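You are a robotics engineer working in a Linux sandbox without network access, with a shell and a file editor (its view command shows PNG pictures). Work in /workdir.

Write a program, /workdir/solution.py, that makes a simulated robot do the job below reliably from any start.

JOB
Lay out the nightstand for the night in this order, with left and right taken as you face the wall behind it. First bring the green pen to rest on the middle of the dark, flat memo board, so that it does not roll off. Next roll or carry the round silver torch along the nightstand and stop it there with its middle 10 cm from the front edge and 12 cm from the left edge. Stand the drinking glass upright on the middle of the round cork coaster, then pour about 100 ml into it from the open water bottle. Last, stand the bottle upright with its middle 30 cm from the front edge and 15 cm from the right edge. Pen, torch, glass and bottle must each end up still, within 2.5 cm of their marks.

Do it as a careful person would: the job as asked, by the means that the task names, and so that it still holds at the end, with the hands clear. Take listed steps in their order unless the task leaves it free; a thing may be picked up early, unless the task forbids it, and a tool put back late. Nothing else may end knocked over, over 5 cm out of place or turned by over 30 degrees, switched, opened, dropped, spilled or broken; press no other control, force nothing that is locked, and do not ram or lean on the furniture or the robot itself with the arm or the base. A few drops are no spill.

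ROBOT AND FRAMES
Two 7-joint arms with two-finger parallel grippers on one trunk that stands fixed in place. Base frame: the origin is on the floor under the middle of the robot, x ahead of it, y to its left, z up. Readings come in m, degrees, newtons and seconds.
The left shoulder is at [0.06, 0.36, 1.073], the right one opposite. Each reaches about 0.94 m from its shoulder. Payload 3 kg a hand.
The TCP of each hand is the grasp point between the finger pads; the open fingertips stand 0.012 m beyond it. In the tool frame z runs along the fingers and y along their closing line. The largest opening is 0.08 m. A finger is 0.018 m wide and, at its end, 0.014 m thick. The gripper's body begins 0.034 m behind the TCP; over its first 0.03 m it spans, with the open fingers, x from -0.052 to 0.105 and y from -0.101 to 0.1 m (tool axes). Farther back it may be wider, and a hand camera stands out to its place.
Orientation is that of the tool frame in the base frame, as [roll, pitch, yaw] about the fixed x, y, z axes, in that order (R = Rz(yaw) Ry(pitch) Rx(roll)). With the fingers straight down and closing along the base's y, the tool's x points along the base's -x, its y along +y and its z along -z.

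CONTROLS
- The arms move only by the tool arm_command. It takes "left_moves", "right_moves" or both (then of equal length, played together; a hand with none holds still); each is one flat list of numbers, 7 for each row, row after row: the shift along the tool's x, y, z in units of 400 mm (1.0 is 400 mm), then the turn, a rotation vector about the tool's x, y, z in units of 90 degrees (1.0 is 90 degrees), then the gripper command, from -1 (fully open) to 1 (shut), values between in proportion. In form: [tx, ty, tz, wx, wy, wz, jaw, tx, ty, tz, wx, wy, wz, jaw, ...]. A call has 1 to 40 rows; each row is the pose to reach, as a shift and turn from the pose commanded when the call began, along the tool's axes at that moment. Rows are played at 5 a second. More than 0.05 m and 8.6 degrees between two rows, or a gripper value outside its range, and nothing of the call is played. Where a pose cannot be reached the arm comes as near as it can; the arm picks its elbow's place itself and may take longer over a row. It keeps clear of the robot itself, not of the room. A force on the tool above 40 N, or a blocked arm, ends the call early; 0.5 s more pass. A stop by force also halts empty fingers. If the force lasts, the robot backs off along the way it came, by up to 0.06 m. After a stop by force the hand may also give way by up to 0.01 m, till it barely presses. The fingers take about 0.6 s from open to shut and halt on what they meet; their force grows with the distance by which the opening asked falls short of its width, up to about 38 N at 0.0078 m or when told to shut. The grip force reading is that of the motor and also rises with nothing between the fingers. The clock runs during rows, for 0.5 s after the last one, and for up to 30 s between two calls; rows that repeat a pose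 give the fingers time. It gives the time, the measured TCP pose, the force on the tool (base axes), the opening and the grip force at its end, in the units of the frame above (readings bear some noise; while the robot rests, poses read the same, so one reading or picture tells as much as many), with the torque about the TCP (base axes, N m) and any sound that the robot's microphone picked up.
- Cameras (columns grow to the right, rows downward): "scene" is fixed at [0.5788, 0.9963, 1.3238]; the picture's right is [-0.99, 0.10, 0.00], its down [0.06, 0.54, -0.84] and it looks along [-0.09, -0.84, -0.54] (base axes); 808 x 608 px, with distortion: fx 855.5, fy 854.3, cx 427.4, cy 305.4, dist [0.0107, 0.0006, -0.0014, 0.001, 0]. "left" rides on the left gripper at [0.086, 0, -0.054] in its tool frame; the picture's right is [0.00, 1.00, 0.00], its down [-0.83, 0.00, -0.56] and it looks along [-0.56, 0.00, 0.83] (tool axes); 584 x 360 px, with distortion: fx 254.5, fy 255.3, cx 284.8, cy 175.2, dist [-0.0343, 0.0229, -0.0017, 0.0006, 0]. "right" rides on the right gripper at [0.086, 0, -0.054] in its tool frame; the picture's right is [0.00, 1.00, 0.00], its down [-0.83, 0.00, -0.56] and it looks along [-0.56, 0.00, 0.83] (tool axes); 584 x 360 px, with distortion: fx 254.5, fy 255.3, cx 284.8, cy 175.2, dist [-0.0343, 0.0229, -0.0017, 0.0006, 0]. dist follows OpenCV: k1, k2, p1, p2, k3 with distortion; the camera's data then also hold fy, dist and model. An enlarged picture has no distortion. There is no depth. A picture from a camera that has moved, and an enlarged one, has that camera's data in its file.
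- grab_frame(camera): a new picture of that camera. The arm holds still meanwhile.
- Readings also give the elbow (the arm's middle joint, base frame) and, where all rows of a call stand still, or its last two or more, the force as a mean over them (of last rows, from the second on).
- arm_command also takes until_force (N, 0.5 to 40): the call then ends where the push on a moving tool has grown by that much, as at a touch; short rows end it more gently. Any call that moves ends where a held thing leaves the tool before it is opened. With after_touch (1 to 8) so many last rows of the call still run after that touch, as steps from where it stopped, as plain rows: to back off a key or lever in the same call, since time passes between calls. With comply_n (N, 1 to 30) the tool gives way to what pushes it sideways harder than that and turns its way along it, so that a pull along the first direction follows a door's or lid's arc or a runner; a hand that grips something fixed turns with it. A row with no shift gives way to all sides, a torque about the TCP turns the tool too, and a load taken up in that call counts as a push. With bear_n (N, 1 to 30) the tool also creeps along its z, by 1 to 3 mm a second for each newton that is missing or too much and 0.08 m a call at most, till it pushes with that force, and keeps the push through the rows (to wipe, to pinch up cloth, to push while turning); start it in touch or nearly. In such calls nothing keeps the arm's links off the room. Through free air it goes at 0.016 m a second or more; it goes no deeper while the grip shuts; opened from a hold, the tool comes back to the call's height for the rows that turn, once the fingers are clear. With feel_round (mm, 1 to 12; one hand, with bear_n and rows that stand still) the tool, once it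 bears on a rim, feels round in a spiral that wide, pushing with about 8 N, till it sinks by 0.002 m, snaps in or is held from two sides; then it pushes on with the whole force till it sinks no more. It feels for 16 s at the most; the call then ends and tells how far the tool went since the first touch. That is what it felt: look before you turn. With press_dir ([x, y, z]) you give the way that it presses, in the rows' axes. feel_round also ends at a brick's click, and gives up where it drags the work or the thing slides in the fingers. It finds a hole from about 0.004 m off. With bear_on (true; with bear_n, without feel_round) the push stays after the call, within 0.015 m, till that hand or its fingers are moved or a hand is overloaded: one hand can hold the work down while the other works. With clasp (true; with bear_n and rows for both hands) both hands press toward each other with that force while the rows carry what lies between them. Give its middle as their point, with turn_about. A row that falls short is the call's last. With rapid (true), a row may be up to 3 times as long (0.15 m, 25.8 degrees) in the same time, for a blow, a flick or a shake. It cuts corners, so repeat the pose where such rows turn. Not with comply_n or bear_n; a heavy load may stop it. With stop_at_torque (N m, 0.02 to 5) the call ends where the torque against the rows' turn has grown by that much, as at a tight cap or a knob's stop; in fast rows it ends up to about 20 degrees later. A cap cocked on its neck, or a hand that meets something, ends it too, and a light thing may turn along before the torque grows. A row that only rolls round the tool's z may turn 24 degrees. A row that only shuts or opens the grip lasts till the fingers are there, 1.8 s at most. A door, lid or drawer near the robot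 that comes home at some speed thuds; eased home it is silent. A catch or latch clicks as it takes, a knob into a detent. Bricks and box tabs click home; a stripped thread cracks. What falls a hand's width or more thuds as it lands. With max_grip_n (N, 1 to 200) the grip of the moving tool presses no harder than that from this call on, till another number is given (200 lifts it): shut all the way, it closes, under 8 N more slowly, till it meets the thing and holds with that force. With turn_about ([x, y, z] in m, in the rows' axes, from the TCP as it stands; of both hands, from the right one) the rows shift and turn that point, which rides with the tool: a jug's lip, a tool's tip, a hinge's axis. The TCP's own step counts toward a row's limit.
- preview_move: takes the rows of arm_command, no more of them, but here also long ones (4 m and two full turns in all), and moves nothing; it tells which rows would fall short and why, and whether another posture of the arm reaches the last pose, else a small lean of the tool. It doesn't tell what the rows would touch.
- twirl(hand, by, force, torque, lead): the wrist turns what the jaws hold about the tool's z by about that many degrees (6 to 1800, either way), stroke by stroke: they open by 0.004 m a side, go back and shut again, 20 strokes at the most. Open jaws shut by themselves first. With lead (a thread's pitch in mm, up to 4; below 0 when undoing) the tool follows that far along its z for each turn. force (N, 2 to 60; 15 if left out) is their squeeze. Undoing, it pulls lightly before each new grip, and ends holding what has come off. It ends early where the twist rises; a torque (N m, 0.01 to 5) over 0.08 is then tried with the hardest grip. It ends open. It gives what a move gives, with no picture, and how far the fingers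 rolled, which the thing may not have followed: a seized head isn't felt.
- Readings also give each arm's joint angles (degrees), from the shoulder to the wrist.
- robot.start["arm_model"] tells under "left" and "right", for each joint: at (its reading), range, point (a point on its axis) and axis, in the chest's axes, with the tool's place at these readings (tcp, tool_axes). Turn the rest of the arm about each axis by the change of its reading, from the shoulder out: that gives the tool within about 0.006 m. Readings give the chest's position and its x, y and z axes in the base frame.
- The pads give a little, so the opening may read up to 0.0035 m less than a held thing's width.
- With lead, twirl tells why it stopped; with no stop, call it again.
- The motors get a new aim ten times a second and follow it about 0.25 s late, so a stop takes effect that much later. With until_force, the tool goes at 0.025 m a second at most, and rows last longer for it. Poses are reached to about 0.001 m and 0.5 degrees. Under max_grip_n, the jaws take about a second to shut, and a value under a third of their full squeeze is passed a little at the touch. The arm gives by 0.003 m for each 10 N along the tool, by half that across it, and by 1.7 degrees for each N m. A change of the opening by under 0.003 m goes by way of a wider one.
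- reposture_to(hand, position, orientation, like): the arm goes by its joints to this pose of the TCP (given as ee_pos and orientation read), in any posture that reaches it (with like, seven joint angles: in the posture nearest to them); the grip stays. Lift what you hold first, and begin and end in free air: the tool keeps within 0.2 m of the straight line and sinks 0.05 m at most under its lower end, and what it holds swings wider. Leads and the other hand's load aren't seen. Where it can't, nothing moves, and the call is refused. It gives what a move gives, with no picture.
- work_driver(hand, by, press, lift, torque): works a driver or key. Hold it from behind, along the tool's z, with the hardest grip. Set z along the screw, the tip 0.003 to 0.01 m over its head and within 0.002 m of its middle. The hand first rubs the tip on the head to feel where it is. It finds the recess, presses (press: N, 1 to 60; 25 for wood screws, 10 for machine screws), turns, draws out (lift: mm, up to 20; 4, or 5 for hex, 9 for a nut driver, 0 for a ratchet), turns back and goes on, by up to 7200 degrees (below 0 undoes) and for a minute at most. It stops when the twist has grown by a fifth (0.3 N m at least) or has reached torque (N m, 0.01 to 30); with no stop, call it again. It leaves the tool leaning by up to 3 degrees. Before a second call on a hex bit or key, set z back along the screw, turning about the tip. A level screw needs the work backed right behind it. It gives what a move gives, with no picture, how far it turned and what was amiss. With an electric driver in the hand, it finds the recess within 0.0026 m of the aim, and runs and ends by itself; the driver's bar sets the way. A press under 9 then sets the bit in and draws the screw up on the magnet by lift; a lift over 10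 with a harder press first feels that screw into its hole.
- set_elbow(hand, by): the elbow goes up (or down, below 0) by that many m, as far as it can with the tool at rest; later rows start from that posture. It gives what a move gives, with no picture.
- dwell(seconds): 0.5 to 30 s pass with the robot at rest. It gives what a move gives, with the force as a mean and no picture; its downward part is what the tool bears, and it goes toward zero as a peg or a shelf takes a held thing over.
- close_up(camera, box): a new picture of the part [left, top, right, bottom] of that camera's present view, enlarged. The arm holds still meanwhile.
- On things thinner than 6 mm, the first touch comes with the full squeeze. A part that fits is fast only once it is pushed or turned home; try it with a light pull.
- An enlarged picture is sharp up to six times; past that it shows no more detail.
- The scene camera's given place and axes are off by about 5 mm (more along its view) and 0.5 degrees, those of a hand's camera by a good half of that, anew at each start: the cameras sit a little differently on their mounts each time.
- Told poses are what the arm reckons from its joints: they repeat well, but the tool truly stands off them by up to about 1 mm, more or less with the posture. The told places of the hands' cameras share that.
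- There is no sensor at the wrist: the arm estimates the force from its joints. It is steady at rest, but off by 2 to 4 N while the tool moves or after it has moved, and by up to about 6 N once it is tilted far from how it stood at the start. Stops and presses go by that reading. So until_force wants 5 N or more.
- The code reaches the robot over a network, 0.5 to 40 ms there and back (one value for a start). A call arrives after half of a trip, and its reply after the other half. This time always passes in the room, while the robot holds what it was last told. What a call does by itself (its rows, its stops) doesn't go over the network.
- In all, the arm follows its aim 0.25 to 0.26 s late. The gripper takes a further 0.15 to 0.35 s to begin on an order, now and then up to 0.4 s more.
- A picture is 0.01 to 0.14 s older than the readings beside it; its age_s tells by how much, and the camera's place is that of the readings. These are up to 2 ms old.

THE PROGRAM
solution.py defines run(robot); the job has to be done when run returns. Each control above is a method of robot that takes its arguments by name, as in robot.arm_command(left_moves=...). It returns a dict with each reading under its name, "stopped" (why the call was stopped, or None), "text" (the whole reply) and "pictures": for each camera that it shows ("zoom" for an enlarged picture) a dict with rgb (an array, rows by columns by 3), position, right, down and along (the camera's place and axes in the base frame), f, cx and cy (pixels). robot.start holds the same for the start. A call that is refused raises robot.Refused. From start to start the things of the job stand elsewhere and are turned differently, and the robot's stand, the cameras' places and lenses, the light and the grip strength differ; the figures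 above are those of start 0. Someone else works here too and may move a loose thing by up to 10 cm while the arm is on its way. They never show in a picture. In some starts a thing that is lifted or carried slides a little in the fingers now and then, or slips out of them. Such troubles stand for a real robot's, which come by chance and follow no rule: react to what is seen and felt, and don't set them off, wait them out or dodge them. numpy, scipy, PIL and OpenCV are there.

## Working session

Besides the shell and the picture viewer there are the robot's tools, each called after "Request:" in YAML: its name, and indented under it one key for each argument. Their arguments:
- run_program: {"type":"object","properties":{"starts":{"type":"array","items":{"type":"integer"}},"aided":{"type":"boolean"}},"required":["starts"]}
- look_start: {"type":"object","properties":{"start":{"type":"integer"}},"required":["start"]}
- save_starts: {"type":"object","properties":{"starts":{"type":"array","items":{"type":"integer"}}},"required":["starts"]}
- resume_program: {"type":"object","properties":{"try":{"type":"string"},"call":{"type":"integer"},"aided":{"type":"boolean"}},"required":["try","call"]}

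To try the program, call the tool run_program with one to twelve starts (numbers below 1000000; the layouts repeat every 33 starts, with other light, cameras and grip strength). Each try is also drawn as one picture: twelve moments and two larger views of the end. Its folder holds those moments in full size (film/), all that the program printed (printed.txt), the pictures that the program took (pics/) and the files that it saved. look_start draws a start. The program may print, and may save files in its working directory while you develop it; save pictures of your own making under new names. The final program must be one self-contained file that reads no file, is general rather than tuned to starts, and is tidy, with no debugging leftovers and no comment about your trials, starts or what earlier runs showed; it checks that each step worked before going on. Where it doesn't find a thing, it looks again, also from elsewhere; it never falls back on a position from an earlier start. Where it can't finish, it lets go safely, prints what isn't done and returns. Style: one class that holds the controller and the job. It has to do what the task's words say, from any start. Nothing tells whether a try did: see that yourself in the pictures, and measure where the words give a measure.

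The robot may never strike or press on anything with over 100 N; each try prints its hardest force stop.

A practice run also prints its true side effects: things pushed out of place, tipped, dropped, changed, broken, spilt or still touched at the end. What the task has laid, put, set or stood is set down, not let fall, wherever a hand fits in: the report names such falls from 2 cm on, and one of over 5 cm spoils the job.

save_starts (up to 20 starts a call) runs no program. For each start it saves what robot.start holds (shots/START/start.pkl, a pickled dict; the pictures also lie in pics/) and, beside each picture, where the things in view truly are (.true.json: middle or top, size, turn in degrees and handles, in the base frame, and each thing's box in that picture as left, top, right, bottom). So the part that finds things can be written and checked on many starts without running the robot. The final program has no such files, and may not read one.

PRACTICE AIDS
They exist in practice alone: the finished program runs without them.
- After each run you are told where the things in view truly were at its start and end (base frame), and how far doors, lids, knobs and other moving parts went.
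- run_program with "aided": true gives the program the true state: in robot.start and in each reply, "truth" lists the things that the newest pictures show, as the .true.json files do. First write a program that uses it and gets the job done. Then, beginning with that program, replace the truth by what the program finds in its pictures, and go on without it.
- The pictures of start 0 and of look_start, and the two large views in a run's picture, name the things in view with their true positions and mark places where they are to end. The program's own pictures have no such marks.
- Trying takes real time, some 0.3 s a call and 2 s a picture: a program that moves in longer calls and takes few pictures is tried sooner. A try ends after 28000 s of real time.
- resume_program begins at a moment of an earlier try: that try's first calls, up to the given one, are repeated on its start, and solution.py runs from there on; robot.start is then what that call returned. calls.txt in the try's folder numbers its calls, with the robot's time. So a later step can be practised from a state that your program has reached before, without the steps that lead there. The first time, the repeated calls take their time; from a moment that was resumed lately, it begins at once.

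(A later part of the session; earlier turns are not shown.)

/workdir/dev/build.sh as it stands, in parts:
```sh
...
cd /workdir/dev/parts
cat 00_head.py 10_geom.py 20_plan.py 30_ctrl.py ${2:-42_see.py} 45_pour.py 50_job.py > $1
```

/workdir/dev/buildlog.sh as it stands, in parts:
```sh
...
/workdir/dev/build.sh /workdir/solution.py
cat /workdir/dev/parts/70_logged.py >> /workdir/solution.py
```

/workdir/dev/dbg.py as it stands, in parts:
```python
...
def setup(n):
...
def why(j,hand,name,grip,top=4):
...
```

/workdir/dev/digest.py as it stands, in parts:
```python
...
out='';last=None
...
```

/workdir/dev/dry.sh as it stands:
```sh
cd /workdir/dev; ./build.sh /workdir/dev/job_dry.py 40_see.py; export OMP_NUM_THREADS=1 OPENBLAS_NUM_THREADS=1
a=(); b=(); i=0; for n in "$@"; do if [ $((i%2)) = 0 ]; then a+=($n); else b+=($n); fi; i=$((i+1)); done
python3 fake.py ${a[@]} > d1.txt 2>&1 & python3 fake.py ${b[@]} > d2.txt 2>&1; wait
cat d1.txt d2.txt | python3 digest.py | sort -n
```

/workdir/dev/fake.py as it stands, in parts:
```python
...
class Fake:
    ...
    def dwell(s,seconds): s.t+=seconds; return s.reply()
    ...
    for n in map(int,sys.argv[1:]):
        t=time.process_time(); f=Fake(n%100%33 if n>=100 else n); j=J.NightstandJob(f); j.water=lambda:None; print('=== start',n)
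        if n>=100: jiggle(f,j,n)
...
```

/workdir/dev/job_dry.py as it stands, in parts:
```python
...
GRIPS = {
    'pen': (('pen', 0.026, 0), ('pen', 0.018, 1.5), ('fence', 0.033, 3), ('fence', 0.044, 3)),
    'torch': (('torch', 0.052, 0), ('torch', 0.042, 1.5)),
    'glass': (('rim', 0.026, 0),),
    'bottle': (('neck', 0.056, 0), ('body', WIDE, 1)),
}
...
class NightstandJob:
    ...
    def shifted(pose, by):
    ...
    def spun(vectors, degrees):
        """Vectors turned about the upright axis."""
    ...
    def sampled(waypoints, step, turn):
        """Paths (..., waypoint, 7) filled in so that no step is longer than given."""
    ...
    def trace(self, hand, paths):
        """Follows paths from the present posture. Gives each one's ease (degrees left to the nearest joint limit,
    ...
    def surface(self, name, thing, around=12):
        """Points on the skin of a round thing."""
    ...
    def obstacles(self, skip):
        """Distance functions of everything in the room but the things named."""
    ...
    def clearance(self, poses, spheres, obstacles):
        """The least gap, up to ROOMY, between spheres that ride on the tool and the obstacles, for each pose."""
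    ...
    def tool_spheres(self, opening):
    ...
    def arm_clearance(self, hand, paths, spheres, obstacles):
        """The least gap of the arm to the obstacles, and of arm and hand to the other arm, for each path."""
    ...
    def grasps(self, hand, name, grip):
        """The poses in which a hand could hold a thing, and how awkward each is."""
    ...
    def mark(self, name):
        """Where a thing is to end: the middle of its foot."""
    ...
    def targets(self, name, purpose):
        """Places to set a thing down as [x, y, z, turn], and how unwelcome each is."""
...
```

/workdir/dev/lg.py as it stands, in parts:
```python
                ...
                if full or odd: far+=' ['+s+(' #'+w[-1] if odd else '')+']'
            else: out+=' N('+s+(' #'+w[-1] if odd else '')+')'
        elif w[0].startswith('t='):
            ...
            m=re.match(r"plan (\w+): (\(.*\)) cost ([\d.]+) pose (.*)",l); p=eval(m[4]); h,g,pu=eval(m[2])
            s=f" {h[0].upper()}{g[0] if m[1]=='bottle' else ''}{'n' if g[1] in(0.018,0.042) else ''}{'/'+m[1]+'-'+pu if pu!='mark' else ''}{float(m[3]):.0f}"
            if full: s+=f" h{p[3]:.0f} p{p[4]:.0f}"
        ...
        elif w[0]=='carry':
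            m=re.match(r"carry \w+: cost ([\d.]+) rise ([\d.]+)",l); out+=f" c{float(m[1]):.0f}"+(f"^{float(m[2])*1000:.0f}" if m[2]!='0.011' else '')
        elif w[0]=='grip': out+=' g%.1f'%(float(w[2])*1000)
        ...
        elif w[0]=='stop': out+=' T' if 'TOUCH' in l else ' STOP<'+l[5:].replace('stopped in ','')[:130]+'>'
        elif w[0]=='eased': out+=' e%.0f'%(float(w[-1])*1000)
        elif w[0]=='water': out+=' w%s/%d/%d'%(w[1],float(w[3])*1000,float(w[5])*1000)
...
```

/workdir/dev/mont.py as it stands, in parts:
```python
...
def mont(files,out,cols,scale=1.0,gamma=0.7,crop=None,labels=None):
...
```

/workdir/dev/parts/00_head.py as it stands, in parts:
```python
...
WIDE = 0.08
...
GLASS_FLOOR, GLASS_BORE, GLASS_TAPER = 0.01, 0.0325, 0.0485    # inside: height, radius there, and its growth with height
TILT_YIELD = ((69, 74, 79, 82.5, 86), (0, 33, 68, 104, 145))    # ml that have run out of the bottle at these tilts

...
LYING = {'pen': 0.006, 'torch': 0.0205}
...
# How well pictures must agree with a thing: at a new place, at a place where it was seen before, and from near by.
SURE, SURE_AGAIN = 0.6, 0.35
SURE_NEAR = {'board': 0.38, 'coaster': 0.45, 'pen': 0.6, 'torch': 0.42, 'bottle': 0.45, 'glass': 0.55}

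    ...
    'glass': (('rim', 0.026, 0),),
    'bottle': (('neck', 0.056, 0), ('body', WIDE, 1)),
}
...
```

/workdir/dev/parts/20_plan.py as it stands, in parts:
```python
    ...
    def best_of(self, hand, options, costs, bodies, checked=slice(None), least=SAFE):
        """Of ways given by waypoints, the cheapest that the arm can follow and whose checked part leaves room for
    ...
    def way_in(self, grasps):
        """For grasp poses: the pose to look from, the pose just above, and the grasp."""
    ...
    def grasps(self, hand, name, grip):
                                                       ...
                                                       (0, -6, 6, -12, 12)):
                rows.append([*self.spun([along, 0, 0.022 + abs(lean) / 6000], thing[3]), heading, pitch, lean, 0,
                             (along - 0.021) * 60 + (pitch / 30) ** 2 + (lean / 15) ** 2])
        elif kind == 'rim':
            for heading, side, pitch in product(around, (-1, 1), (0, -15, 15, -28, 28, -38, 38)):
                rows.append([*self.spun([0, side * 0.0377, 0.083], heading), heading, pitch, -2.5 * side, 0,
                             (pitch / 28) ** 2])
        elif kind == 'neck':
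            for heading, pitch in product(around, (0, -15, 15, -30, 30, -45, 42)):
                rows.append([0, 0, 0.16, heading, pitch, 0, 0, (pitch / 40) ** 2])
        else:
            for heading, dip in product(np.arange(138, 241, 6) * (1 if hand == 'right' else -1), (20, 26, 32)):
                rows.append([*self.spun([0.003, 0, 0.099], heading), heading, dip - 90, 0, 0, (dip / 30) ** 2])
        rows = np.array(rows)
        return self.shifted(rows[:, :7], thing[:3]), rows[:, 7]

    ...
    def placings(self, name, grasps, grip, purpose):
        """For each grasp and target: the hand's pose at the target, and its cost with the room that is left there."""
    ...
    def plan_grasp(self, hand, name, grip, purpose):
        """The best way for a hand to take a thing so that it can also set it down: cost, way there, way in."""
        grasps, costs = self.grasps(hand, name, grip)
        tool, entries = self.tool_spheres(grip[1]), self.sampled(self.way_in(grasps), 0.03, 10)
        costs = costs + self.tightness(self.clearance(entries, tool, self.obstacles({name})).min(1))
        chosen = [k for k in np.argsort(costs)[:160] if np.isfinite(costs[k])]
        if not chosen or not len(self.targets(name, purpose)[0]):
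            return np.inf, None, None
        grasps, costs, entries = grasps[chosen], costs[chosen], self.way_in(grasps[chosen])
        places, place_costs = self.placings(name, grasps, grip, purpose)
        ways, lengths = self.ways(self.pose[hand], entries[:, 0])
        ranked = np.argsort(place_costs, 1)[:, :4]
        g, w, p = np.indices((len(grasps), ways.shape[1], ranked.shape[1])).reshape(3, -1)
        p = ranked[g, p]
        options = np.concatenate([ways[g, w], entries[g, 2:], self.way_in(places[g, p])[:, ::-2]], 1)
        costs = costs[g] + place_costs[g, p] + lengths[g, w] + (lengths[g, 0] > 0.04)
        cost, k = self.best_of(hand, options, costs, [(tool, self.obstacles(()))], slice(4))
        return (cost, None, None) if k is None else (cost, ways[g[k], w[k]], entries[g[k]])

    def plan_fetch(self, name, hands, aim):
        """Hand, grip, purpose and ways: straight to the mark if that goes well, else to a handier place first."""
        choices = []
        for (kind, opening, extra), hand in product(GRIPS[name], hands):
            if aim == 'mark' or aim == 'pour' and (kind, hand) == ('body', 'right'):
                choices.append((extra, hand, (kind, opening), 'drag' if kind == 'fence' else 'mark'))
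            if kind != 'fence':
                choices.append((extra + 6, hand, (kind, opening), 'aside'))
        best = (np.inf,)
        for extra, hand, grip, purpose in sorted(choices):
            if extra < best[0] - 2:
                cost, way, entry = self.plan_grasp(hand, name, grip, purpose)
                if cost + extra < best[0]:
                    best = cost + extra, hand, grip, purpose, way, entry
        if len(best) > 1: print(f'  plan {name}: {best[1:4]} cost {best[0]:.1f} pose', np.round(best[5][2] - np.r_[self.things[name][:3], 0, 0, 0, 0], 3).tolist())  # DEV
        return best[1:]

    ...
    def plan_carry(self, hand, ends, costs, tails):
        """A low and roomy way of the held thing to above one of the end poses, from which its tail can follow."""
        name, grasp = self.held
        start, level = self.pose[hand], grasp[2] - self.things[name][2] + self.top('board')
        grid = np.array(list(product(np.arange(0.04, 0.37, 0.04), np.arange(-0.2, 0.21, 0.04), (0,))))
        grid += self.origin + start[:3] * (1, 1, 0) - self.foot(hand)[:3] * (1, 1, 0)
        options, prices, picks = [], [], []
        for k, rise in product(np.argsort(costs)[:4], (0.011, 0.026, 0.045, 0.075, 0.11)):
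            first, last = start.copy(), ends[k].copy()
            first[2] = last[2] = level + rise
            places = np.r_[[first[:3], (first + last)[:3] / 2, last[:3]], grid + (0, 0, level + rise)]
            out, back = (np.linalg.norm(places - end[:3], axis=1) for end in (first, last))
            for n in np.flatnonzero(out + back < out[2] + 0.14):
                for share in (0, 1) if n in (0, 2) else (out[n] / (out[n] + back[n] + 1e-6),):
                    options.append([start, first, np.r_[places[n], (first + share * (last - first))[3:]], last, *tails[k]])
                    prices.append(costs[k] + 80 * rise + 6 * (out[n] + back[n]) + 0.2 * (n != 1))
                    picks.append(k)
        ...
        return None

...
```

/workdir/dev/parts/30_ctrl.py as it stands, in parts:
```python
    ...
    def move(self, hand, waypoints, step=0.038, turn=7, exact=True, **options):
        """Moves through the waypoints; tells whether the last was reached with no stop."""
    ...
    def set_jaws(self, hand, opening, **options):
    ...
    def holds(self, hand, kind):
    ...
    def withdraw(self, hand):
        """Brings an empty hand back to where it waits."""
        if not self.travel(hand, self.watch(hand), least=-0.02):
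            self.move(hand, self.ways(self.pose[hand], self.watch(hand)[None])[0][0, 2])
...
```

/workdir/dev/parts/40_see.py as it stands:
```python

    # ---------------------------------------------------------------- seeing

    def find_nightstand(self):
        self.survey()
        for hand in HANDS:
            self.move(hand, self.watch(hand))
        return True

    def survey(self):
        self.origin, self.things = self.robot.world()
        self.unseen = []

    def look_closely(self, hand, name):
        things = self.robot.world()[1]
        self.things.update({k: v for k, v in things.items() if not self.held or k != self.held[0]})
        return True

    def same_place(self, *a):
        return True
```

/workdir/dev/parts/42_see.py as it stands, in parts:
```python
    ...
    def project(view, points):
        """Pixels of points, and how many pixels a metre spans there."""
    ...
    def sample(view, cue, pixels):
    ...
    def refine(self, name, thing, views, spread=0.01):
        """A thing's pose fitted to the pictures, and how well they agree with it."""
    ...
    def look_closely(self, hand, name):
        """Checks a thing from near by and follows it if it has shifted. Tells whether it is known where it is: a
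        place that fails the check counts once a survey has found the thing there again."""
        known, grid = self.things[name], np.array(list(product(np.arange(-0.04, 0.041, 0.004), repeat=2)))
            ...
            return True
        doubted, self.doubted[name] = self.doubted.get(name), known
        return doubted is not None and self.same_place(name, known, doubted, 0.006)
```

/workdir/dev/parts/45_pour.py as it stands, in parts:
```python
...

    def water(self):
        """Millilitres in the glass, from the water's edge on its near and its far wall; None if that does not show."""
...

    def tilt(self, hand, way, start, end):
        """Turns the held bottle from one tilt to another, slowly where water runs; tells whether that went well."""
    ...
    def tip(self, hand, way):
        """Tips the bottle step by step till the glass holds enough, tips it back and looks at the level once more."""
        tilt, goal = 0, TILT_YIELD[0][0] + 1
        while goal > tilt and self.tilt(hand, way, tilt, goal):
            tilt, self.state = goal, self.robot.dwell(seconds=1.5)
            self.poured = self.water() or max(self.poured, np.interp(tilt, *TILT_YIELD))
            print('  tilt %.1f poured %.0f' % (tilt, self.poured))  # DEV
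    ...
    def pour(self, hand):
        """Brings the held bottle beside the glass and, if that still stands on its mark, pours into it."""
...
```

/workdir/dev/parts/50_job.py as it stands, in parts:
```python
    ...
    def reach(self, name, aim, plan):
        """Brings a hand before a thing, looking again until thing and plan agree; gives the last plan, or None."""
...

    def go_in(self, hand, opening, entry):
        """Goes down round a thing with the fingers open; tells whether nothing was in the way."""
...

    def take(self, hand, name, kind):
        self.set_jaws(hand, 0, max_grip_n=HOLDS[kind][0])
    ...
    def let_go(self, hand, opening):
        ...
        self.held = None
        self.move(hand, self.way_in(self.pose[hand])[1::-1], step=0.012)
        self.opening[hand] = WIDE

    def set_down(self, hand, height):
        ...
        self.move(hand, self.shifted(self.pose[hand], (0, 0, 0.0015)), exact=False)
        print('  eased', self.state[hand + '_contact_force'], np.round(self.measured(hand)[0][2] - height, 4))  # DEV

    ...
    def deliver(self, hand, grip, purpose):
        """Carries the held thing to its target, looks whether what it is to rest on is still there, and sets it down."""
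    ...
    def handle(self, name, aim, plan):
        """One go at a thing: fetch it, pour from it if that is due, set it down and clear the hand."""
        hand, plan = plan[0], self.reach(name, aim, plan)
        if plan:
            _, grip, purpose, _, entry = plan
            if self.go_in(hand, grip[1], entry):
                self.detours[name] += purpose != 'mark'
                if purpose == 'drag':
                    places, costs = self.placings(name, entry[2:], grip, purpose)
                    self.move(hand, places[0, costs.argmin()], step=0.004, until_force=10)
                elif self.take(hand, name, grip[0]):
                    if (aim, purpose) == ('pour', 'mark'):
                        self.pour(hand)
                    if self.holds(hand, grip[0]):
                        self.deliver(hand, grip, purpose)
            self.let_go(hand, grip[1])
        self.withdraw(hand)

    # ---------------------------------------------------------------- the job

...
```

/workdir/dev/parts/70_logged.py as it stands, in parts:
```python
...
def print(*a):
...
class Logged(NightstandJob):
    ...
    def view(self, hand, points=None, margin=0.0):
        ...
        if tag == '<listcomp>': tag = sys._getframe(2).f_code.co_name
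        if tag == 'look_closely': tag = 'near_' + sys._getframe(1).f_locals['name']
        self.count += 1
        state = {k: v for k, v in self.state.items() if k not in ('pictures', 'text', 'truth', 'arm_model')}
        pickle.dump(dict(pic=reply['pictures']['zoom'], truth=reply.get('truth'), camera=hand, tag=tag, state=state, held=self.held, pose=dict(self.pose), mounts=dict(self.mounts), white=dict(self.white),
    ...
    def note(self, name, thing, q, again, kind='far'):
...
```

```bash
cd /workdir/dev/parts; python3 - <<'E'
p=open('45_pour.py').read()
a=p.index("    def water(self):"); b=p.index("    def tilt(")
p=p[:a]+'''    def water(self, most=np.inf):
        """Millilitres in the glass, from the water's edge on its near and its far wall; None if that does not show."""
        view = self.view('left', self.surface('glass', self.things['glass']), 0.15)
        foot, depths = self.refine('glass', self.things['glass'], [view], 0.003)[0][:3], np.arange(0, 0.065, 0.00025)
        radii, (x, y, _), drops = GLASS_BORE + GLASS_TAPER * depths, view['place'] - foot, []
        wall = np.c_[radii, 0 * depths, GLASS_FLOOR + depths][:, None]
        for side, cue in ((0, 'near water'), (180, 'far water')):
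            arcs = foot + self.spun(wall, np.degrees(np.arctan2(y, x)) + side + np.linspace(-50, 50, 60))
            shown = self.sample(view, cue, self.project(view, arcs)[0])
            drops.append(np.nan_to_num(shown[:-20] - shown[20:]).mean(1))
        volumes = 1e6 * np.pi * (radii[10:-10] ** 3 - GLASS_BORE ** 3) / (3 * GLASS_TAPER)
        edge = gaussian_filter1d(drops[0] + np.minimum(*drops), 6) * (volumes < most)
        print('  water %.0f edge %.3f other %.3f' % (volumes[edge.argmax()], edge.max(), edge[np.abs(volumes - volumes[edge.argmax()]) > 22].max()))  # DEV
        return volumes[edge.argmax()] if edge.max() > 0.04 else None

'''+p[b:]
p=p.replace("dwell(seconds=1.5)","dwell(seconds=2.5)")
p=p.replace("self.poured = self.water() or max(self.poured, np.interp(tilt, *TILT_YIELD))","self.poured = self.water(self.poured + 60) or max(self.poured, np.interp(tilt, *TILT_YIELD))")
open('45_pour.py','w').write(p)
h=open('00_head.py').read()
h=h.replace("TILT_YIELD = ((69, 74, 79, 82.5, 86), (0, 33, 68, 104, 145))","TILT_YIELD = ((66, 74, 78, 82, 86), (0, 35, 62, 102, 145))")
h=h.replace("'board': 0.38,","'board': 0.33,")
open('00_head.py','w').write(h)
p=open('45_pour.py').read()
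p=p.replace("tilt, goal = 0, TILT_YIELD[0][0] + 1","tilt, goal = 0, 71")
open('45_pour.py','w').write(p)

p=open('20_plan.py').read()
p=p.replace("cost, k = self.best_of(hand, options, costs, [(tool, self.obstacles(()))], slice(4))","cost, k = self.best_of(hand, options, costs, [(self.tool_spheres(WIDE), self.obstacles(()))], slice(4))")
p=p.replace("(0.011, 0.026, 0.045, 0.075, 0.11)):","(0.011 if name in LYING else 0.015, 0.026, 0.045, 0.075, 0.11)):")
open('20_plan.py','w').write(p)

s=open('42_see.py').read()
s=s.replace('''        doubted, self.doubted[name] = self.doubted.get(name), known
        return doubted is not None and self.same_place(name, known, doubted, 0.006)
''','''        return self.found_again(name)

    def still_there(self, hand, name):
        """A quick look on the way in: whether a thing has stayed where it was."""
        thing, agreement = self.refine(name, self.things[name], [self.view(hand)], 0.003)
        self.note(name, thing, agreement, self.same_place(name, thing, self.things[name]), 'still')  # DEV
        return agreement > STILL_THERE or self.found_again(name)

    def found_again(self, name):
        """Notes that a thing did not show at its place; tells whether a survey has since borne that place out."""
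        doubted, self.doubted[name] = self.doubted.get(name), self.things[name]
        return doubted is not None and self.same_place(name, self.things[name], doubted, 0.006)
''')
s=s.replace('''        """Checks a thing from near by and follows it if it has shifted. Tells whether it is known where it is: a
        place that fails the check counts once a survey has found the thing there again."""''','''        """Checks a thing from near by and follows it if it has shifted; tells whether it is known where it is."""''')
open('42_see.py','w').write(s)
h=open('00_head.py').read()
h=h.replace("SURE, SURE_AGAIN = 0.6, 0.35","SURE, SURE_AGAIN, STILL_THERE = 0.6, 0.35, -1")
open('00_head.py','w').write(h)

j=open('50_job.py').read()
a=j.index("    def go_in("); b=j.index("    def take(")
j=j[:a]+'''    def go_in(self, hand, name, opening, entry):
        """Goes down round a thing with the fingers open, keeping an eye on it; backs out if it is gone or in the way."""
        self.move(hand, entry[0])
        self.set_jaws(hand, opening)
        for stage, options in enumerate(({}, dict(step=0.015), dict(step=0.005, until_force=8))):
            if not (self.move(hand, entry[stage], **options) and self.still_there(hand, name)):
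                self.move(hand, entry[:stage][::-1], step=0.012)
                return False
        return True

'''+j[b:]
j=j.replace('''        self.move(hand, self.way_in(self.pose[hand])[1::-1], step=0.012)
        self.opening[hand] = WIDE
''','''        self.move(hand, self.way_in(self.pose[hand])[1::-1], step=0.012)
''')
a=j.index("        hand, plan = plan[0], self.reach(name, aim, plan)"); b=j.index("    # ---------------------------------------------------------------- the job")
j=j[:a]+'''        hand, plan = plan[0], self.reach(name, aim, plan)
        if plan and self.go_in(hand, name, plan[1][1], plan[4]):
            _, grip, purpose, _, entry = plan
            self.detours[name] += purpose != 'mark'
            if purpose == 'drag':
                places, costs = self.placings(name, entry[2:], grip, purpose)
                self.move(hand, places[0, costs.argmin()], step=0.004, until_force=10)
            elif self.take(hand, name, grip[0]):
                if (aim, purpose) == ('pour', 'mark'):
                    self.pour(hand)
                if self.holds(hand, grip[0]):
                    self.deliver(hand, grip, purpose)
            self.let_go(hand, grip[1])
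        self.withdraw(hand)

'''+j[b:]
j=j.replace("print('  eased', self.state[hand + '_contact_force'],","print('  eased', self.state[hand + '_gripper_width'], self.state[hand + '_contact_force'],")
open('50_job.py','w').write(j)
c=open('30_ctrl.py').read()
c=c.replace('''        """Brings an empty hand back to where it waits."""
''','''        """Brings an empty hand back to where it waits, and opens it."""
        self.opening[hand] = WIDE
''')
open('30_ctrl.py','w').write(c)
l=open('70_logged.py').read()
l=l.replace("        if tag == 'look_closely': tag = 'near_' + sys._getframe(1).f_locals['name']\n","        if tag == 'look_closely': tag = 'near_' + sys._getframe(1).f_locals['name']\n        if tag == 'still_there': tag = 'still_' + sys._getframe(1).f_locals['name']\n")
open('70_logged.py','w').write(l)
s=open('40_see.py').read()
s=s.replace("    def same_place(self, *a):","    def still_there(self, *a):\n        return True\n\n    def same_place(self, *a):")
open('40_see.py','w').write(s)
E
cd ..; sed -i 's/j.water=lambda:None/j.water=lambda *a:None/' fake.py
python3 - <<'E'
l=open('/workdir/dev/lg.py').read()
l=l.replace("            else: out+=' N('","            elif w[1]=='still': out+=' s%d'%q+('(%.0f,%.0f,%.0f #%s)'%(*e,w[-1]) if max(abs(e[0]),abs(e[1]))>5 else '')\n            else: out+=' N('")
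l=l.replace("out+=' e%.0f'%(float(w[-1])*1000)","out+=' e%.0f/%.1f'%(float(w[-1])*1000,float(w[1])*1000) if w[1][0]!='[' else ' e%.0f'%(float(w[-1])*1000)")
l=l.replace("""s=' ih'+re.sub(r'\\.0| ','',l[l.index('['):l.index(']')+1]).replace('-0','0')
            if full or s not in out: out+=s""","""v=eval(l[l.index('['):l.index(']')+1]); s=' ih'+re.sub(r'\\.0| ','',str(v)).replace('-0','0')
            if ' ih' not in out or max(abs(a-b) for a,b in zip(v,ih))>2: out+=s; ih=v""")
l=l.replace("m[2]!='0.011'","m[2] not in('0.011','0.015')")
open('/workdir/dev/lg.py','w').write(l)
E
./dry.sh $(seq 0 32) | cut -c1-260; cat dbg.py
```

```text
 0 | pen R 0.2 h90 p0 c3 | tor L 0.7 h-90 p0 c3 | gla L 0.4 h5 p15 c2^15 | bot R body 6.2 h186 p-64 c6^15 P[174,50]g10e18v20 c5^26 > [] sim 137 cpu 6
 1 | pen L 0.7 h-90 p0 c3 | tor R 0.7 h90 p0 c2 | gla L 0.0 h25 p0 c2^15 | bot R body 3.4 h174 p-64 c6^15 P[174,50]g10e27v20 c4^26 > [] sim 134 cpu 4
 2 | pen L 4.8 h-90 p-12 c4^26 | tor L 0.7 h-90 p0 c2 | gla L 0.5 h15 p15 c2^15 | bot R body 2.8 h174 p-58 c6^26 P[174,50]g10e23v20 c4^26 > [] sim 140 cpu 9
 3 | pen L n 5.8 h-90 p0 c4 | tor R 0.7 h90 p0 c3 | gla R 4.1 h-25 p28 c6^15 | bot R body 5.1 h168 p-58 c6^26 P[174,50]g10e18v20 c4^26 > [] sim 139 cpu 8
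 4 | pen L 1.0 h-90 p0 c4 | tor L 0.7 h-90 p0 c3 | gla L 0.0 h45 p0 c2^15 | bot R neck aside 6.6 h5 p30 c2^15 | bot R body 3.6 h186 p-58 c5^26 P[186,65]g09e13v20 c4^26 > [] sim 153 cpu 8
 5 | pen L 0.8 h-90 p0 c3 | tor L 0.7 h-90 p0 c2 | gla L 0.3 h-85 p15 c2^15 | bot R neck aside 6.6 h-5 p30 c2^15 | bot R body 3.3 h138 p-58 c5^15 P[174,50]g10e15v20 c3^15 > [] sim 153 cpu 9
 6 | pen L 1.8 h-90 p0 c4 | tor R 0.7 h90 p0 c2 | gla R 0.1 h-35 p0 c2^15 | bot R body 5.3 h168 p-58 c7^26 P[162,50]g10e18v19 c4^26 > [] sim 137 cpu 5
 7 | pen L 1.0 h-90 p-12 c4 | tor R 1.0 h90 p0 c3 | gla R 6.9 h25 p38 c4^15 | bot R body 4.2 h180 p-58 c6^26 P[174,50]g10e24v20 c4^26 > [] sim 139 cpu 5
 8 | pen L 0.0 h-90 p0 c2 | tor R 1.0 h90 p0 c4 | gla R 7.6 h-35 p28 c8^15 | bot R body 2.3 h150 p-58 c6^26 P[162,50]g10e21v19 c4^26 > [] sim 137 cpu 4
 9 | pen L 1.3 h-90 p0 c5^26 | tor L 0.7 h-90 p0 c2 | gla L 0.3 h45 p0 c2^15 | bot L neck aside 6.6 h-15 p30 c2^15 | bot R body 3.4 h144 p-58 c5^26 P[186,35]g09e19v20 c4^26 > [] sim 158 cpu 11
10 | pen R 2.2 h90 p12 c5^26 | tor L 0.7 h-90 p0 c2 | gla R 0.0 h-55 p0 c2^15 | bot R body 2.3 h162 p-58 c6^26 P[162,50]g10e28v19 c4^26 > [] sim 140 cpu 6
11 | pen L 2.2 h-90 p12 c4 | tor L 0.7 h-90 p0 c2 | gla R 0.3 h35 p15 c2^15 | bot L neck aside 7.2 h-5 p30 c3^15 | bot R body 5.9 h144 p-58 c4^15 P[174,50]g10e25v20 c3^15 > [] sim 154 cpu 8
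12 | pen R 0.2 h90 p0 c3 | tor R 0.8 h90 p0 c3 | gla R 0.0 h-55 p0 c2^15 | bot R body 2.6 h174 p-58 c6^26 P[174,50]g10e20v20 c4^26 > [] sim 137 cpu 7
13 | pen L 0.4 h-90 p12 c3 | tor R 0.8 h90 p0 c3 | gla R 0.3 h45 p15 c2^15 | bot L neck aside 7.2 h-15 p42 c2^15 | bot R body 3.4 h144 p-58 c5^26 P[162,50]g10e19v19 c4^26 > [] sim 159 cpu 6
14 | pen L 0.0 h-90 p0 c3 | tor L 0.7 h-90 p0 c2 | gla R 14.5 h35 p28 c10^15 | bot L neck aside 6.3 h-5 p15 c2^15 | bot R body 2.1 h144 p-58 c5^26 P[162,50]g10e18v20 c4^26 > [] sim 159 cpu 8
15 | pen R 1.9 h90 p0 c2 | tor L 0.7 h-90 p0 c1 | gla R 0.0 h-45 p0 c2^15 | bot R body 2.3 h162 p-58 c6^26 P[174,65]g10e23v20 c3^26 > [] sim 129 cpu 10
16 | pen R 0.2 h90 p0 c4 | tor L 0.7 h-90 p0 c4 | gla L 0.3 h15 p15 c2^15 | bot L neck aside 6.5 h-5 p15 c3^15 | bot R body 3.4 h144 p-58 c5^26 P[174,50]g10e28v20 c4^26 > [] sim 160 cpu 6
17 | pen R 0.5 h90 p-12 c3 | tor L 1.0 h-90 p0 c3 | gla L 0.0 h65 p0 c2^15 | bot L neck aside 6.0 h-25 p0 c2^15 | bot R body 3.3 h138 p-58 c4^15 P[162,50]g10e16v19 c4^15 > [] sim 154 cpu 5
18 | pen L n 9.9 h-90 p0 c6^45 | tor L 0.7 h-90 p0 c2 | gla L 0.0 h25 p0 c2^15 | bot L neck aside 8.4 h-5 p42 c4^15 | bot R body 3.7 h186 p-58 c4^26 P[186,65]g10e18v20 c4^26 > [] sim 159 cpu 8
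19 | pen L 1.8 h-90 p-12 c6 | tor R 1.1 h90 p0 c4 | gla L 0.0 h-55 p0 c3^26 | bot L neck aside 6.1 h-25 p0 c2^15 | bot R body 3.3 h138 p-58 c5^26 P[162,65]g10e23v20 c4^26 > [] sim 161 cpu 6
20 | pen L 0.2 h-90 p0 c4 | tor R 1.0 h90 p0 c4 | gla R 1.0 h-35 p28 c3^15 | bot L neck aside 6.1 h-25 p15 c3^15 | bot R body 3.0 h138 p-58 c5^26 P[162,50]g10e21v19 c4^26 > [] sim 166 cpu 8
21 | pen L n 6.7 h-90 p-12 c5 | tor L 1.0 h-90 p0 c2 | gla L 0.1 h45 p0 c2^15 | bot L neck aside 6.6 h-15 p30 c2^15 | bot R body 3.3 h138 p-58 c5^26 P[174,50]g10e16v20 c4^26 > [] sim 154 cpu 13
22 | pen L 4.1 h-90 p0 c5^26 | tor L 0.7 h-90 p0 c2 | gla R 0.3 h-55 p15 c3^15 | bot L neck aside 6.1 h-35 p15 c2^15 | bot R body 3.4 h144 p-58 c5^26 P[174,50]g10e26v20 c4^15 > [] sim 155 cpu 11
23 | pen R n 4.1 h90 p0 c6^45 | tor L 0.7 h-90 p0 c2 | gla R 0.0 h-35 p0 c2^15 | bot R body 4.7 h168 p-58 c7^26 P[162,50]g10e25v19 c4^26 > [] sim 140 cpu 11
24 | pen R n 10.7 h90 p0 c5 | tor R 0.7 h90 p0 c3 | gla R 0.0 h-45 p0 c2^15 | bot L neck aside 6.6 h-15 p30 c2^15 | bot R neck aside 7.2 h-25 p0 c3^15 | bot R neck aside 6.0 h-45 p0 c2^15 | bot R body 5.0 h138 p-58 c7^26 P[162,0]g10e14v7 c7^26 > [] sim 208 cpu
25 | pen L 0.0 h-90 p0 c3 | tor R 0.7 h90 p0 c3 | gla L 1.0 h-25 p28 c3^15 !!Not done: pour, bottle (no safe way was found). > ['pour', 'bottle'] sim 78 cpu
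26 | pen L drag 7.0 h-135 p-12 | pen L 3.3 h-90 p0 c5 | tor L 0.7 h90 p0 c1 | gla L 0.3 h-75 p15 c2^15 | bot R body 3.1 h156 p-58 c6^26 P[174,65]g10e22v20 c4^26 > [] sim 154 cpu 7
27 | pen R 2.9 h90 p0 c3 | tor R 0.8 h90 p0 c3 | gla R 1.4 h25 p28 c3^15 | bot L neck aside 7.1 h-5 p30 c3^15 | bot R body 3.4 h144 p-58 c5^26 P[162,50]g10e18v19 c4^26 > [] sim 161 cpu 8
28 | pen L 0.5 h-90 p12 c2 | tor R 0.7 h90 p0 c3 | bot L neck aside 7.0 h-5 p30 c3^15 | gla R 5.9 h-5 p28 c7^15 | bot R body 2.2 h144 p-58 c3^15 P[162,50]g10e25v19 c4^26 > [] sim 164 cpu 6
29 | pen R 3.7 h90 p0 c4 | tor L 0.7 h-90 p0 c2 | gla R 0.3 h-35 p15 c2^15 | bot R body 4.7 h168 p-58 c7^26 P[162,50]g10e30v19 c4^26 > [] sim 137 cpu 8
30 | pen R 1.0 h90 p12 c4 | tor R 0.7 h90 p0 c2 | gla R 0.0 h-55 p0 c2^15 | bot R body 6.0 h144 p-58 c6^26 P[162,50]g10e21v19 c4^26 > [] sim 137 cpu 9
31 | pen L drag 10.5 h-120 p-12 | pen L 1.9 h-90 p0 c5 | tor R 0.7 h90 p0 c2 | gla L 0.0 h25 p0 c2^15 | bot R body 2.2 h162 p-58 c6^26 P[162,65]g10e23v20 c4^26 > [] sim 157 cpu 9
32 | pen L drag 8.3 h45 p0 | pen R 1.9 h90 p0 c5 | tor R 0.7 h90 p0 c2 | gla L 0.3 h75 p-15 c2^15 | bot R body 6.2 h156 p-58 c6^26 P[174,65]g10e28v20 c4^26 > [] sim 151 cpu 12
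import sys,numpy as np
from fake import *
import job_dry as J
def setup(n):
    f=Fake(n); j=J.NightstandJob(f); j.survey()
    for h in J.HANDS: j.move(h,J.WATCH[h] if not hasattr(j,'watch') else j.watch(h))
    return f,j
def why(j,hand,name,grip,top=4):
    g,c=j.grasps(hand,name,grip); tool=j.tool_spheres(grip[1]); e=j.sampled(j.way_in(g),0.03,10); ob=j.obstacles({name})
    gaps=np.array([j.clearance(e,tool,[o]).min(1) for o in ob]); m=gaps.min(0)
    for k in np.argsort(-m+c*1e-4)[:top]: print(hand,grip,np.round(g[k]-np.r_[j.things[name][:3],0,0,0,0],3).tolist(),'gap %.4f'%m[k],'by',[(i,round(gaps[i,k],3)) for i in np.argsort(gaps[:,k])[:2]])
```

```bash
cd /workdir/dev; python3 - <<'E' 2>&1 | grep -v "^  home"
from dbg import *
f,j=setup(25)
print({k:np.round((v[:2]-j.origin[:2])*1000).tolist() for k,v in j.things.items()})
for n in('pen','torch','glass'): j.things[n][:3]=j.mark(n)
for h in J.HANDS:
    for g in J.GRIPS['bottle']: why(j,h,'bottle',g[:2],3)
print(j.targets('bottle','aside')[0][::5,:2]-j.origin[:2])
f,j=setup(24)
print({k:np.round((v[:2]-j.origin[:2])*1000).tolist() for k,v in j.things.items()})
E
python3 fake.py 24 | grep -v "home\|stop\|eased\|water\|tilt" | tail -22 | cut -c1-150; python3 - <<'E'
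from mont import mont
mont(['/workdir/shots/25/pics/000_scene.png','/workdir/shots/25/pics/000_right.png'] ,'/workdir/dev/m1.png',2,scale=1.2)
E
```

```text
{'pen': [35.0, 147.0], 'torch': [30.0, -179.0], 'board': [150.0, -176.0], 'coaster': [54.0, -14.0], 'glass': [353.0, -34.0], 'bottle': [380.0, -121.0]}
left ('neck', 0.056) [0.0, 0.0, 0.16, -25.0, 42.0, 0.0, 0.0] gap -0.0123 by [(np.int64(1), np.float64(-0.012)), (np.int64(0), np.float64(-0.007))]
left ('neck', 0.056) [0.0, 0.0, 0.16, -15.0, 42.0, 0.0, 0.0] gap -0.0206 by [(np.int64(6), np.float64(-0.021)), (np.int64(1), np.float64(-0.001))]
left ('neck', 0.056) [0.0, 0.0, 0.16, -25.0, 30.0, 0.0, 0.0] gap -0.0220 by [(np.int64(1), np.float64(-0.022)), (np.int64(0), np.float64(-0.014))]
left ('body', 0.08) [-0.003, 0.001, 0.099, -198.0, -70.0, 0.0, 0.0] gap 0.0005 by [(np.int64(0), np.float64(0.001)), (np.int64(6), np.float64(0.002))]
left ('body', 0.08) [-0.003, 0.001, 0.099, -198.0, -64.0, 0.0, 0.0] gap -0.0012 by [(np.int64(6), np.float64(-0.001)), (np.int64(0), np.float64(0.0))]
left ('body', 0.08) [-0.003, 0.001, 0.099, -204.0, -70.0, 0.0, 0.0] gap -0.0043 by [(np.int64(0), np.float64(-0.004)), (np.int64(6), np.float64(0.012))]
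right ('neck', 0.056) [0.0, 0.0, 0.16, -25.0, 42.0, 0.0, 0.0] gap -0.0123 by [(np.int64(1), np.float64(-0.012)), (np.int64(0), np.float64(-0.007))]
right ('neck', 0.056) [0.0, 0.0, 0.16, -15.0, 42.0, 0.0, 0.0] gap -0.0206 by [(np.int64(6), np.float64(-0.021)), (np.int64(1), np.float64(-0.001))]
right ('neck', 0.056) [0.0, 0.0, 0.16, -25.0, 30.0, 0.0, 0.0] gap -0.0220 by [(np.int64(1), np.float64(-0.022)), (np.int64(0), np.float64(-0.014))]
right ('body', 0.08) [-0.003, 0.001, 0.099, 162.0, -70.0, 0.0, 0.0] gap 0.0005 by [(np.int64(0), np.float64(0.001)), (np.int64(6), np.float64(0.002))]
right ('body', 0.08) [-0.003, 0.001, 0.099, 162.0, -64.0, 0.0, 0.0] gap -0.0012 by [(np.int64(6), np.float64(-0.001)), (np.int64(0), np.float64(0.0))]
right ('body', 0.08) [-0.003, 0.001, 0.099, 156.0, -70.0, 0.0, 0.0] gap -0.0043 by [(np.int64(0), np.float64(-0.004)), (np.int64(6), np.float64(0.012))]
[[ 0.24 -0.15]
 [ 0.24 -0.18]
 [ 0.24 -0.12]
 [ 0.27 -0.18]
 [ 0.24 -0.09]
 [ 0.24 -0.06]
 [ 0.21 -0.06]
 [ 0.27 -0.06]]
{'pen': [163.0, 170.0], 'torch': [31.0, -130.0], 'board': [150.0, -175.0], 'coaster': [200.0, -15.0], 'glass': [310.0, -85.0], 'bottle': [346.0, 19.0]}
  carry bottle: cost 2.4 rise 0.015 turn 0
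t=98 open: ['pour', 'bottle']
  plan bottle: ('right', ('neck', 0.056), 'aside') cost 8.6 pose [0.0, 0.0, 0.16, -25.0, 0.0, 0.0, 0.0]
  plan bottle: ('right', ('neck', 0.056), 'aside') cost 7.2 pose [0.0, 0.0, 0.16, -25.0, 0.0, 0.0, 0.0]
  grip bottle 0.028 0
  carry bottle: cost 2.8 rise 0.015 turn 0
t=118 open: ['pour', 'bottle']
  plan bottle: ('right', ('neck', 0.056), 'aside') cost 7.3 pose [0.0, 0.0, 0.16, -45.0, 0.0, 0.0, 0.0]
  plan bottle: ('right', ('neck', 0.056), 'aside') cost 6.0 pose [0.0, 0.0, 0.16, -45.0, 0.0, 0.0, 0.0]
  grip bottle 0.028 0
  carry bottle: cost 1.6 rise 0.015 turn 0
t=139 open: ['pour', 'bottle']
  plan bottle: ('right', ('neck', 0.056), 'aside') cost 8.6 pose [0.0, 0.0, 0.16, -25.0, 0.0, 0.0, 0.0]
  plan bottle: ('right', ('body', 0.08), 'mark') cost 7.3 pose [-0.002, 0.002, 0.099, 138.0, -58.0, 0.0, 0.0]
  plan bottle: ('right', ('body', 0.08), 'mark') cost 5.0 pose [-0.002, 0.002, 0.099, 138.0, -58.0, 0.0, 0.0]
  grip bottle 0.055 0
  carry bottle: cost 7.3 rise 0.026 turn 24
  pour plan [162, 0] gap 0.010 ease 14 v7
  carry bottle: cost 6.7 rise 0.026 turn 15
t=208 open: []
Done; the glass holds about 97 ml.
  END 24 [] sim 208 cpu 26 calls 96 minease 9
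```

View /workdir/dev/m1.png

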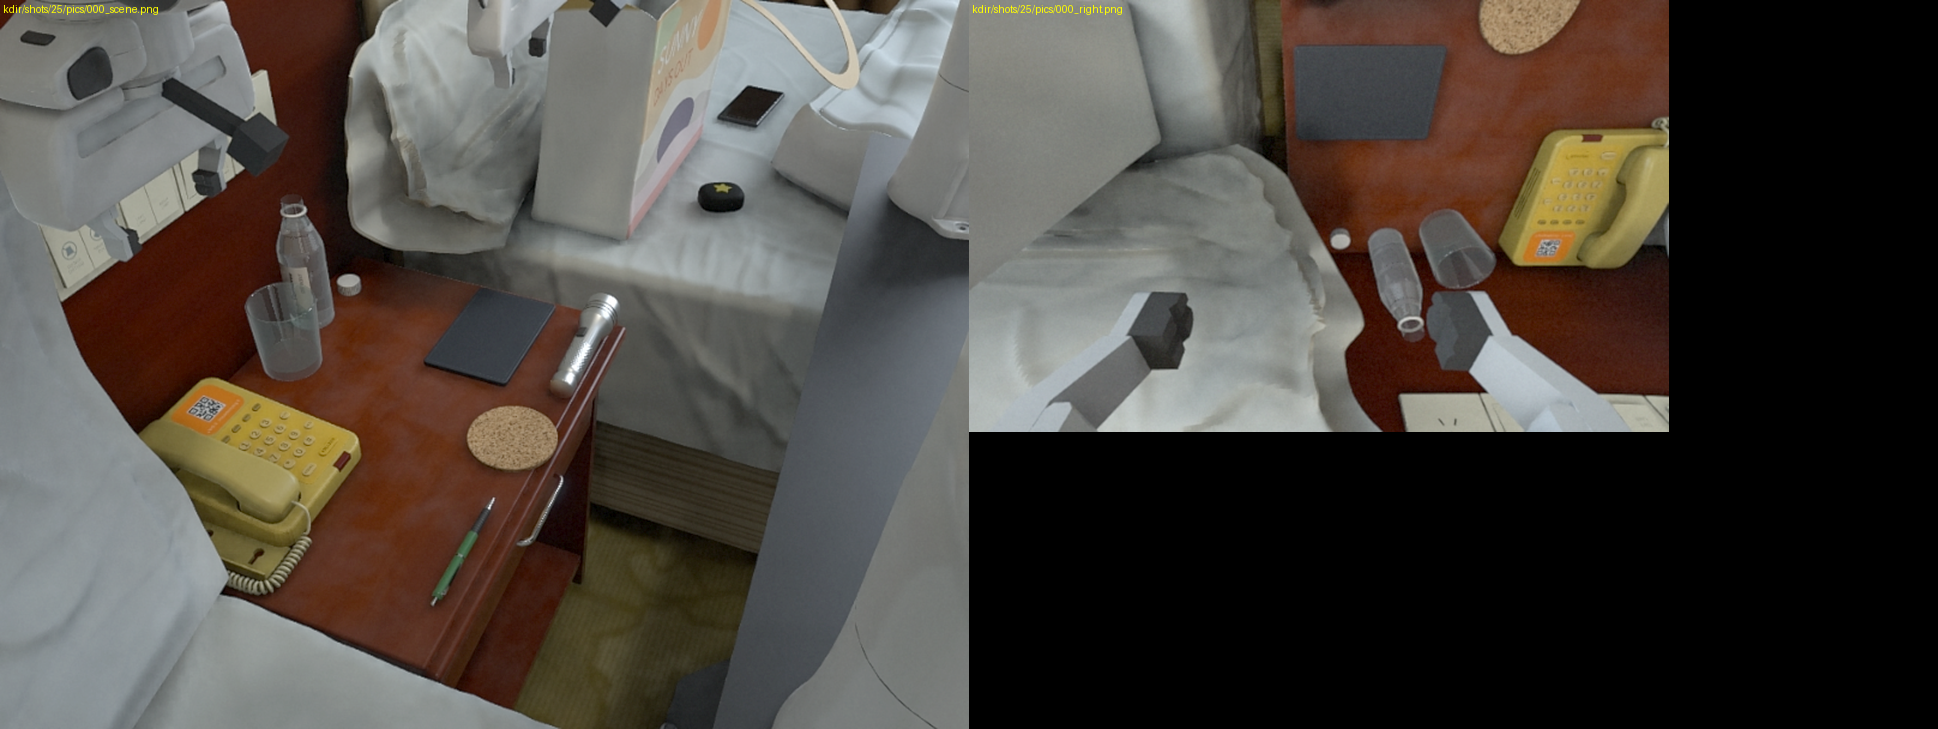

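```bash
cd /workdir/dev; python3 - <<'E'
p=open('parts/20_plan.py').read()
p=p.replace("product(around, (0, -15, 15, -30, 30, -45, 42)):","product(around, (0, -15, 15, -30, 30, -45, 42, -58, 54, -70)):")
p=p.replace("choices.append((extra + 6, hand, (kind, opening), 'aside'))","choices.append((extra + 6 + 4 * self.detours[name], hand, (kind, opening), 'aside'))")
open('parts/20_plan.py','w').write(p)
h=open('parts/00_head.py').read()
h=h.replace("'bottle': (('neck', 0.056, 0), ('body', WIDE, 1)),","'bottle': (('neck', 0.056, 0), ('neck', 0.044, 1.5), ('body', WIDE, 1)),")
open('parts/00_head.py','w').write(h)
d=open('digest.py').read()
d=d.replace("in(0.018,0.042)","in(0.018,0.042) or g==('neck',0.044)").replace("m[2]!='0.011'","m[2] not in('0.011','0.015')")
open('digest.py','w').write(d)
E
sed -i "s/if g\[1\] in(0.018,0.042)/if g[1] in(0.018,0.042) or g==('neck',0.044)/" lg.py
./dry.sh 24 25 14 28 | cut -c1-300; ./dry.sh $(for k in 1 2 3 4 5 6; do for n in 0 3 7 11 14 18 22 25 29; do echo $((k*100+n)); done; done) > jig.txt; grep -c . jig.txt; grep "!!\|Error\|File" jig.txt | cut -c1-330
```

```text
14 | pen L 0.0 h-90 p0 c3 | tor L 0.7 h-90 p0 c2 | gla R 14.5 h35 p28 c10 | bot L neck aside 6.3 h-5 p15 c2 | bot R body 2.1 h144 p-58 c5^26 P[162,50]g10e18v20 c4^26 > [] sim 159 cpu 9
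24 | pen R n 10.7 h90 p0 c5 | tor R 0.7 h90 p0 c3 | gla R 0.0 h-45 p0 c2 | bot L neck aside 6.6 h-15 p30 c2 | bot R body 5.6 h138 p-58 c8^26 P[162,0]g10e12v7 c7^26 > [] sim 166 cpu 17
25 | pen L 0.0 h-90 p0 c3 | tor R 0.7 h90 p0 c3 | gla L 1.0 h-25 p28 c3 !!Not done: pour, bottle (no safe way was found). > ['pour', 'bottle'] sim 78 cpu
28 | pen L 0.5 h-90 p12 c2 | tor R 0.7 h90 p0 c3 | bot L neck aside 7.0 h-5 p30 c3 | gla R 5.9 h-5 p28 c7 | bot R body 2.2 h144 p-58 c3 P[162,50]g10e25v19 c4^26 > [] sim 164 cpu 6
54
125 | pen L 0.0 h-90 p0 c3 | tor R 0.7 h90 p0 c3 | gla L 1.0 h-25 p28 c3 !!Not done: pour, bottle (no safe way was found). > ['pour', 'bottle'] sim 78 cpu
225 glass [305, -70] | pen L 0.0 h-90 p0 c3 | tor R 0.7 h90 p0 c3 | gla L 0.0 h5 p0 c3 !!Not done: pour, bottle (no safe way was found). > ['pour', 'bottle'] sim 76 cpu
403 coaster [258, -60] | pen L n 5.8 h-90 p0 c4 | tor R 0.7 h90 p0 c3 | gla R 4.1 h-25 p28 c5 | bot L neck aside 6.1 h-25 p15 c10^110 | bot R neck aside 12.9 h-35 p0 c6^26 | bot L neck aside 14.1 h-75 p15 c4^26 | bot R neck aside 20.9 h-35 p0 c6^26 !!Not done: pour, bottle (no safe way was found). > ['pour', 'bottle'] sim 180 cp
425 coaster [90, 9] | pen L 0.0 h-90 p0 c3 | tor R 0.7 h90 p0 c3 | gla L 1.0 h-25 p28 c3 !!Not done: pour, bottle (no safe way was found). > ['pour', 'bottle'] sim 78 cpu
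507 board [208, -173] | pen L 1.6 h-90 p0 c4 | tor R 1.0 h90 p0 c3 | gla R 6.9 h25 p38 c4 | bot R neck aside 8.7 h5 p30 c4 | bot R neck aside 12.4 h-15 p0 c6^26 | bot R neck aside 16.1 h-5 p0 c6^26 | bot R neck aside 20.4 h-15 p0 c6^26 !!Not done: pour, bottle (no safe way was found). > ['pour', 'bottle'] sim 166 cpu
525 board [209, -139] | pen L 0.0 h-90 p0 c3 | tor R 0.7 h90 p0 c3 | gla L 1.0 h-25 p28 c3 !!Not done: pour, bottle (no safe way was found). > ['pour', 'bottle'] sim 77 cpu
625 pen [13, 195] | pen L 0.0 h-90 p0 c4 | tor R 0.7 h90 p0 c3 | gla L 1.0 h-25 p28 c3 !!Not done: pour, bottle (no safe way was found). > ['pour', 'bottle'] sim 80 cpu
```

```bash
cd /workdir/dev; python3 - <<'E' 2>&1 | grep -v "^  home"
from dbg import *
f,j=setup(25)
for n in('pen','torch','glass'): j.things[n][:3]=j.mark(n)
for g in J.GRIPS['bottle']: why(j,'right','bottle',g[:2],3)
print(j.origin)
for h in J.HANDS:
  for grip in (('neck',0.056),('neck',0.044)):
    g,c=j.grasps(h,'bottle',grip); tool=j.tool_spheres(grip[1]); e=j.sampled(j.way_in(g),0.03,10)
    gap=j.clearance(e,tool,j.obstacles({'bottle'})).min(1)
    for k in np.flatnonzero(gap>0.002):
        ways,L=j.ways(j.pose[h],j.way_in(g[k])[:1]); opts=np.concatenate([ways[0],np.tile(j.way_in(g[k])[1:],(4,1,1))],1)
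        paths=j.sampled(opts,0.06,12); ease,arm=j.trace(h,paths)
        print(h,grip,g[k,3:5],'%.4f'%gap[k],'ease',ease.round(),'arm',j.arm_clearance(h,paths,arm,j.obstacles(())).round(3),'way',j.clearance(j.sampled(ways[0],0.012,6),j.tool_spheres(0.08),j.obstacles(())).min(1).round(3),'place',j.placings('bottle',g[k:k+1],grip,'aside')[1].min().round(1))
E
```

```text
right ('neck', 0.056) [0.0, 0.0, 0.16, 155.0, -70.0, 0.0, 0.0] gap -0.0028 by [(np.int64(0), np.float64(-0.003)), (np.int64(1), np.float64(-0.001))]
right ('neck', 0.056) [0.0, 0.0, 0.16, 155.0, -58.0, 0.0, 0.0] gap -0.0055 by [(np.int64(1), np.float64(-0.006)), (np.int64(0), np.float64(-0.003))]
right ('neck', 0.056) [0.0, 0.0, 0.16, 165.0, -70.0, 0.0, 0.0] gap -0.0061 by [(np.int64(6), np.float64(-0.006)), (np.int64(0), np.float64(0.003))]
right ('neck', 0.044) [0.0, 0.0, 0.16, 155.0, -70.0, 0.0, 0.0] gap -0.0008 by [(np.int64(1), np.float64(-0.001)), (np.int64(0), np.float64(-0.0))]
right ('neck', 0.044) [0.0, 0.0, 0.16, 155.0, -58.0, 0.0, 0.0] gap -0.0055 by [(np.int64(1), np.float64(-0.006)), (np.int64(0), np.float64(-0.001))]
right ('neck', 0.044) [0.0, 0.0, 0.16, 165.0, -70.0, 0.0, 0.0] gap -0.0061 by [(np.int64(6), np.float64(-0.006)), (np.int64(0), np.float64(0.005))]
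right ('body', 0.08) [-0.003, 0.001, 0.099, 162.0, -70.0, 0.0, 0.0] gap 0.0005 by [(np.int64(0), np.float64(0.001)), (np.int64(6), np.float64(0.002))]
right ('body', 0.08) [-0.003, 0.001, 0.099, 162.0, -64.0, 0.0, 0.0] gap -0.0012 by [(np.int64(6), np.float64(-0.001)), (np.int64(0), np.float64(0.0))]
right ('body', 0.08) [-0.003, 0.001, 0.099, 156.0, -70.0, 0.0, 0.0] gap -0.0043 by [(np.int64(0), np.float64(-0.004)), (np.int64(6), np.float64(0.012))]
[0.39   0.0256 0.    ]
```

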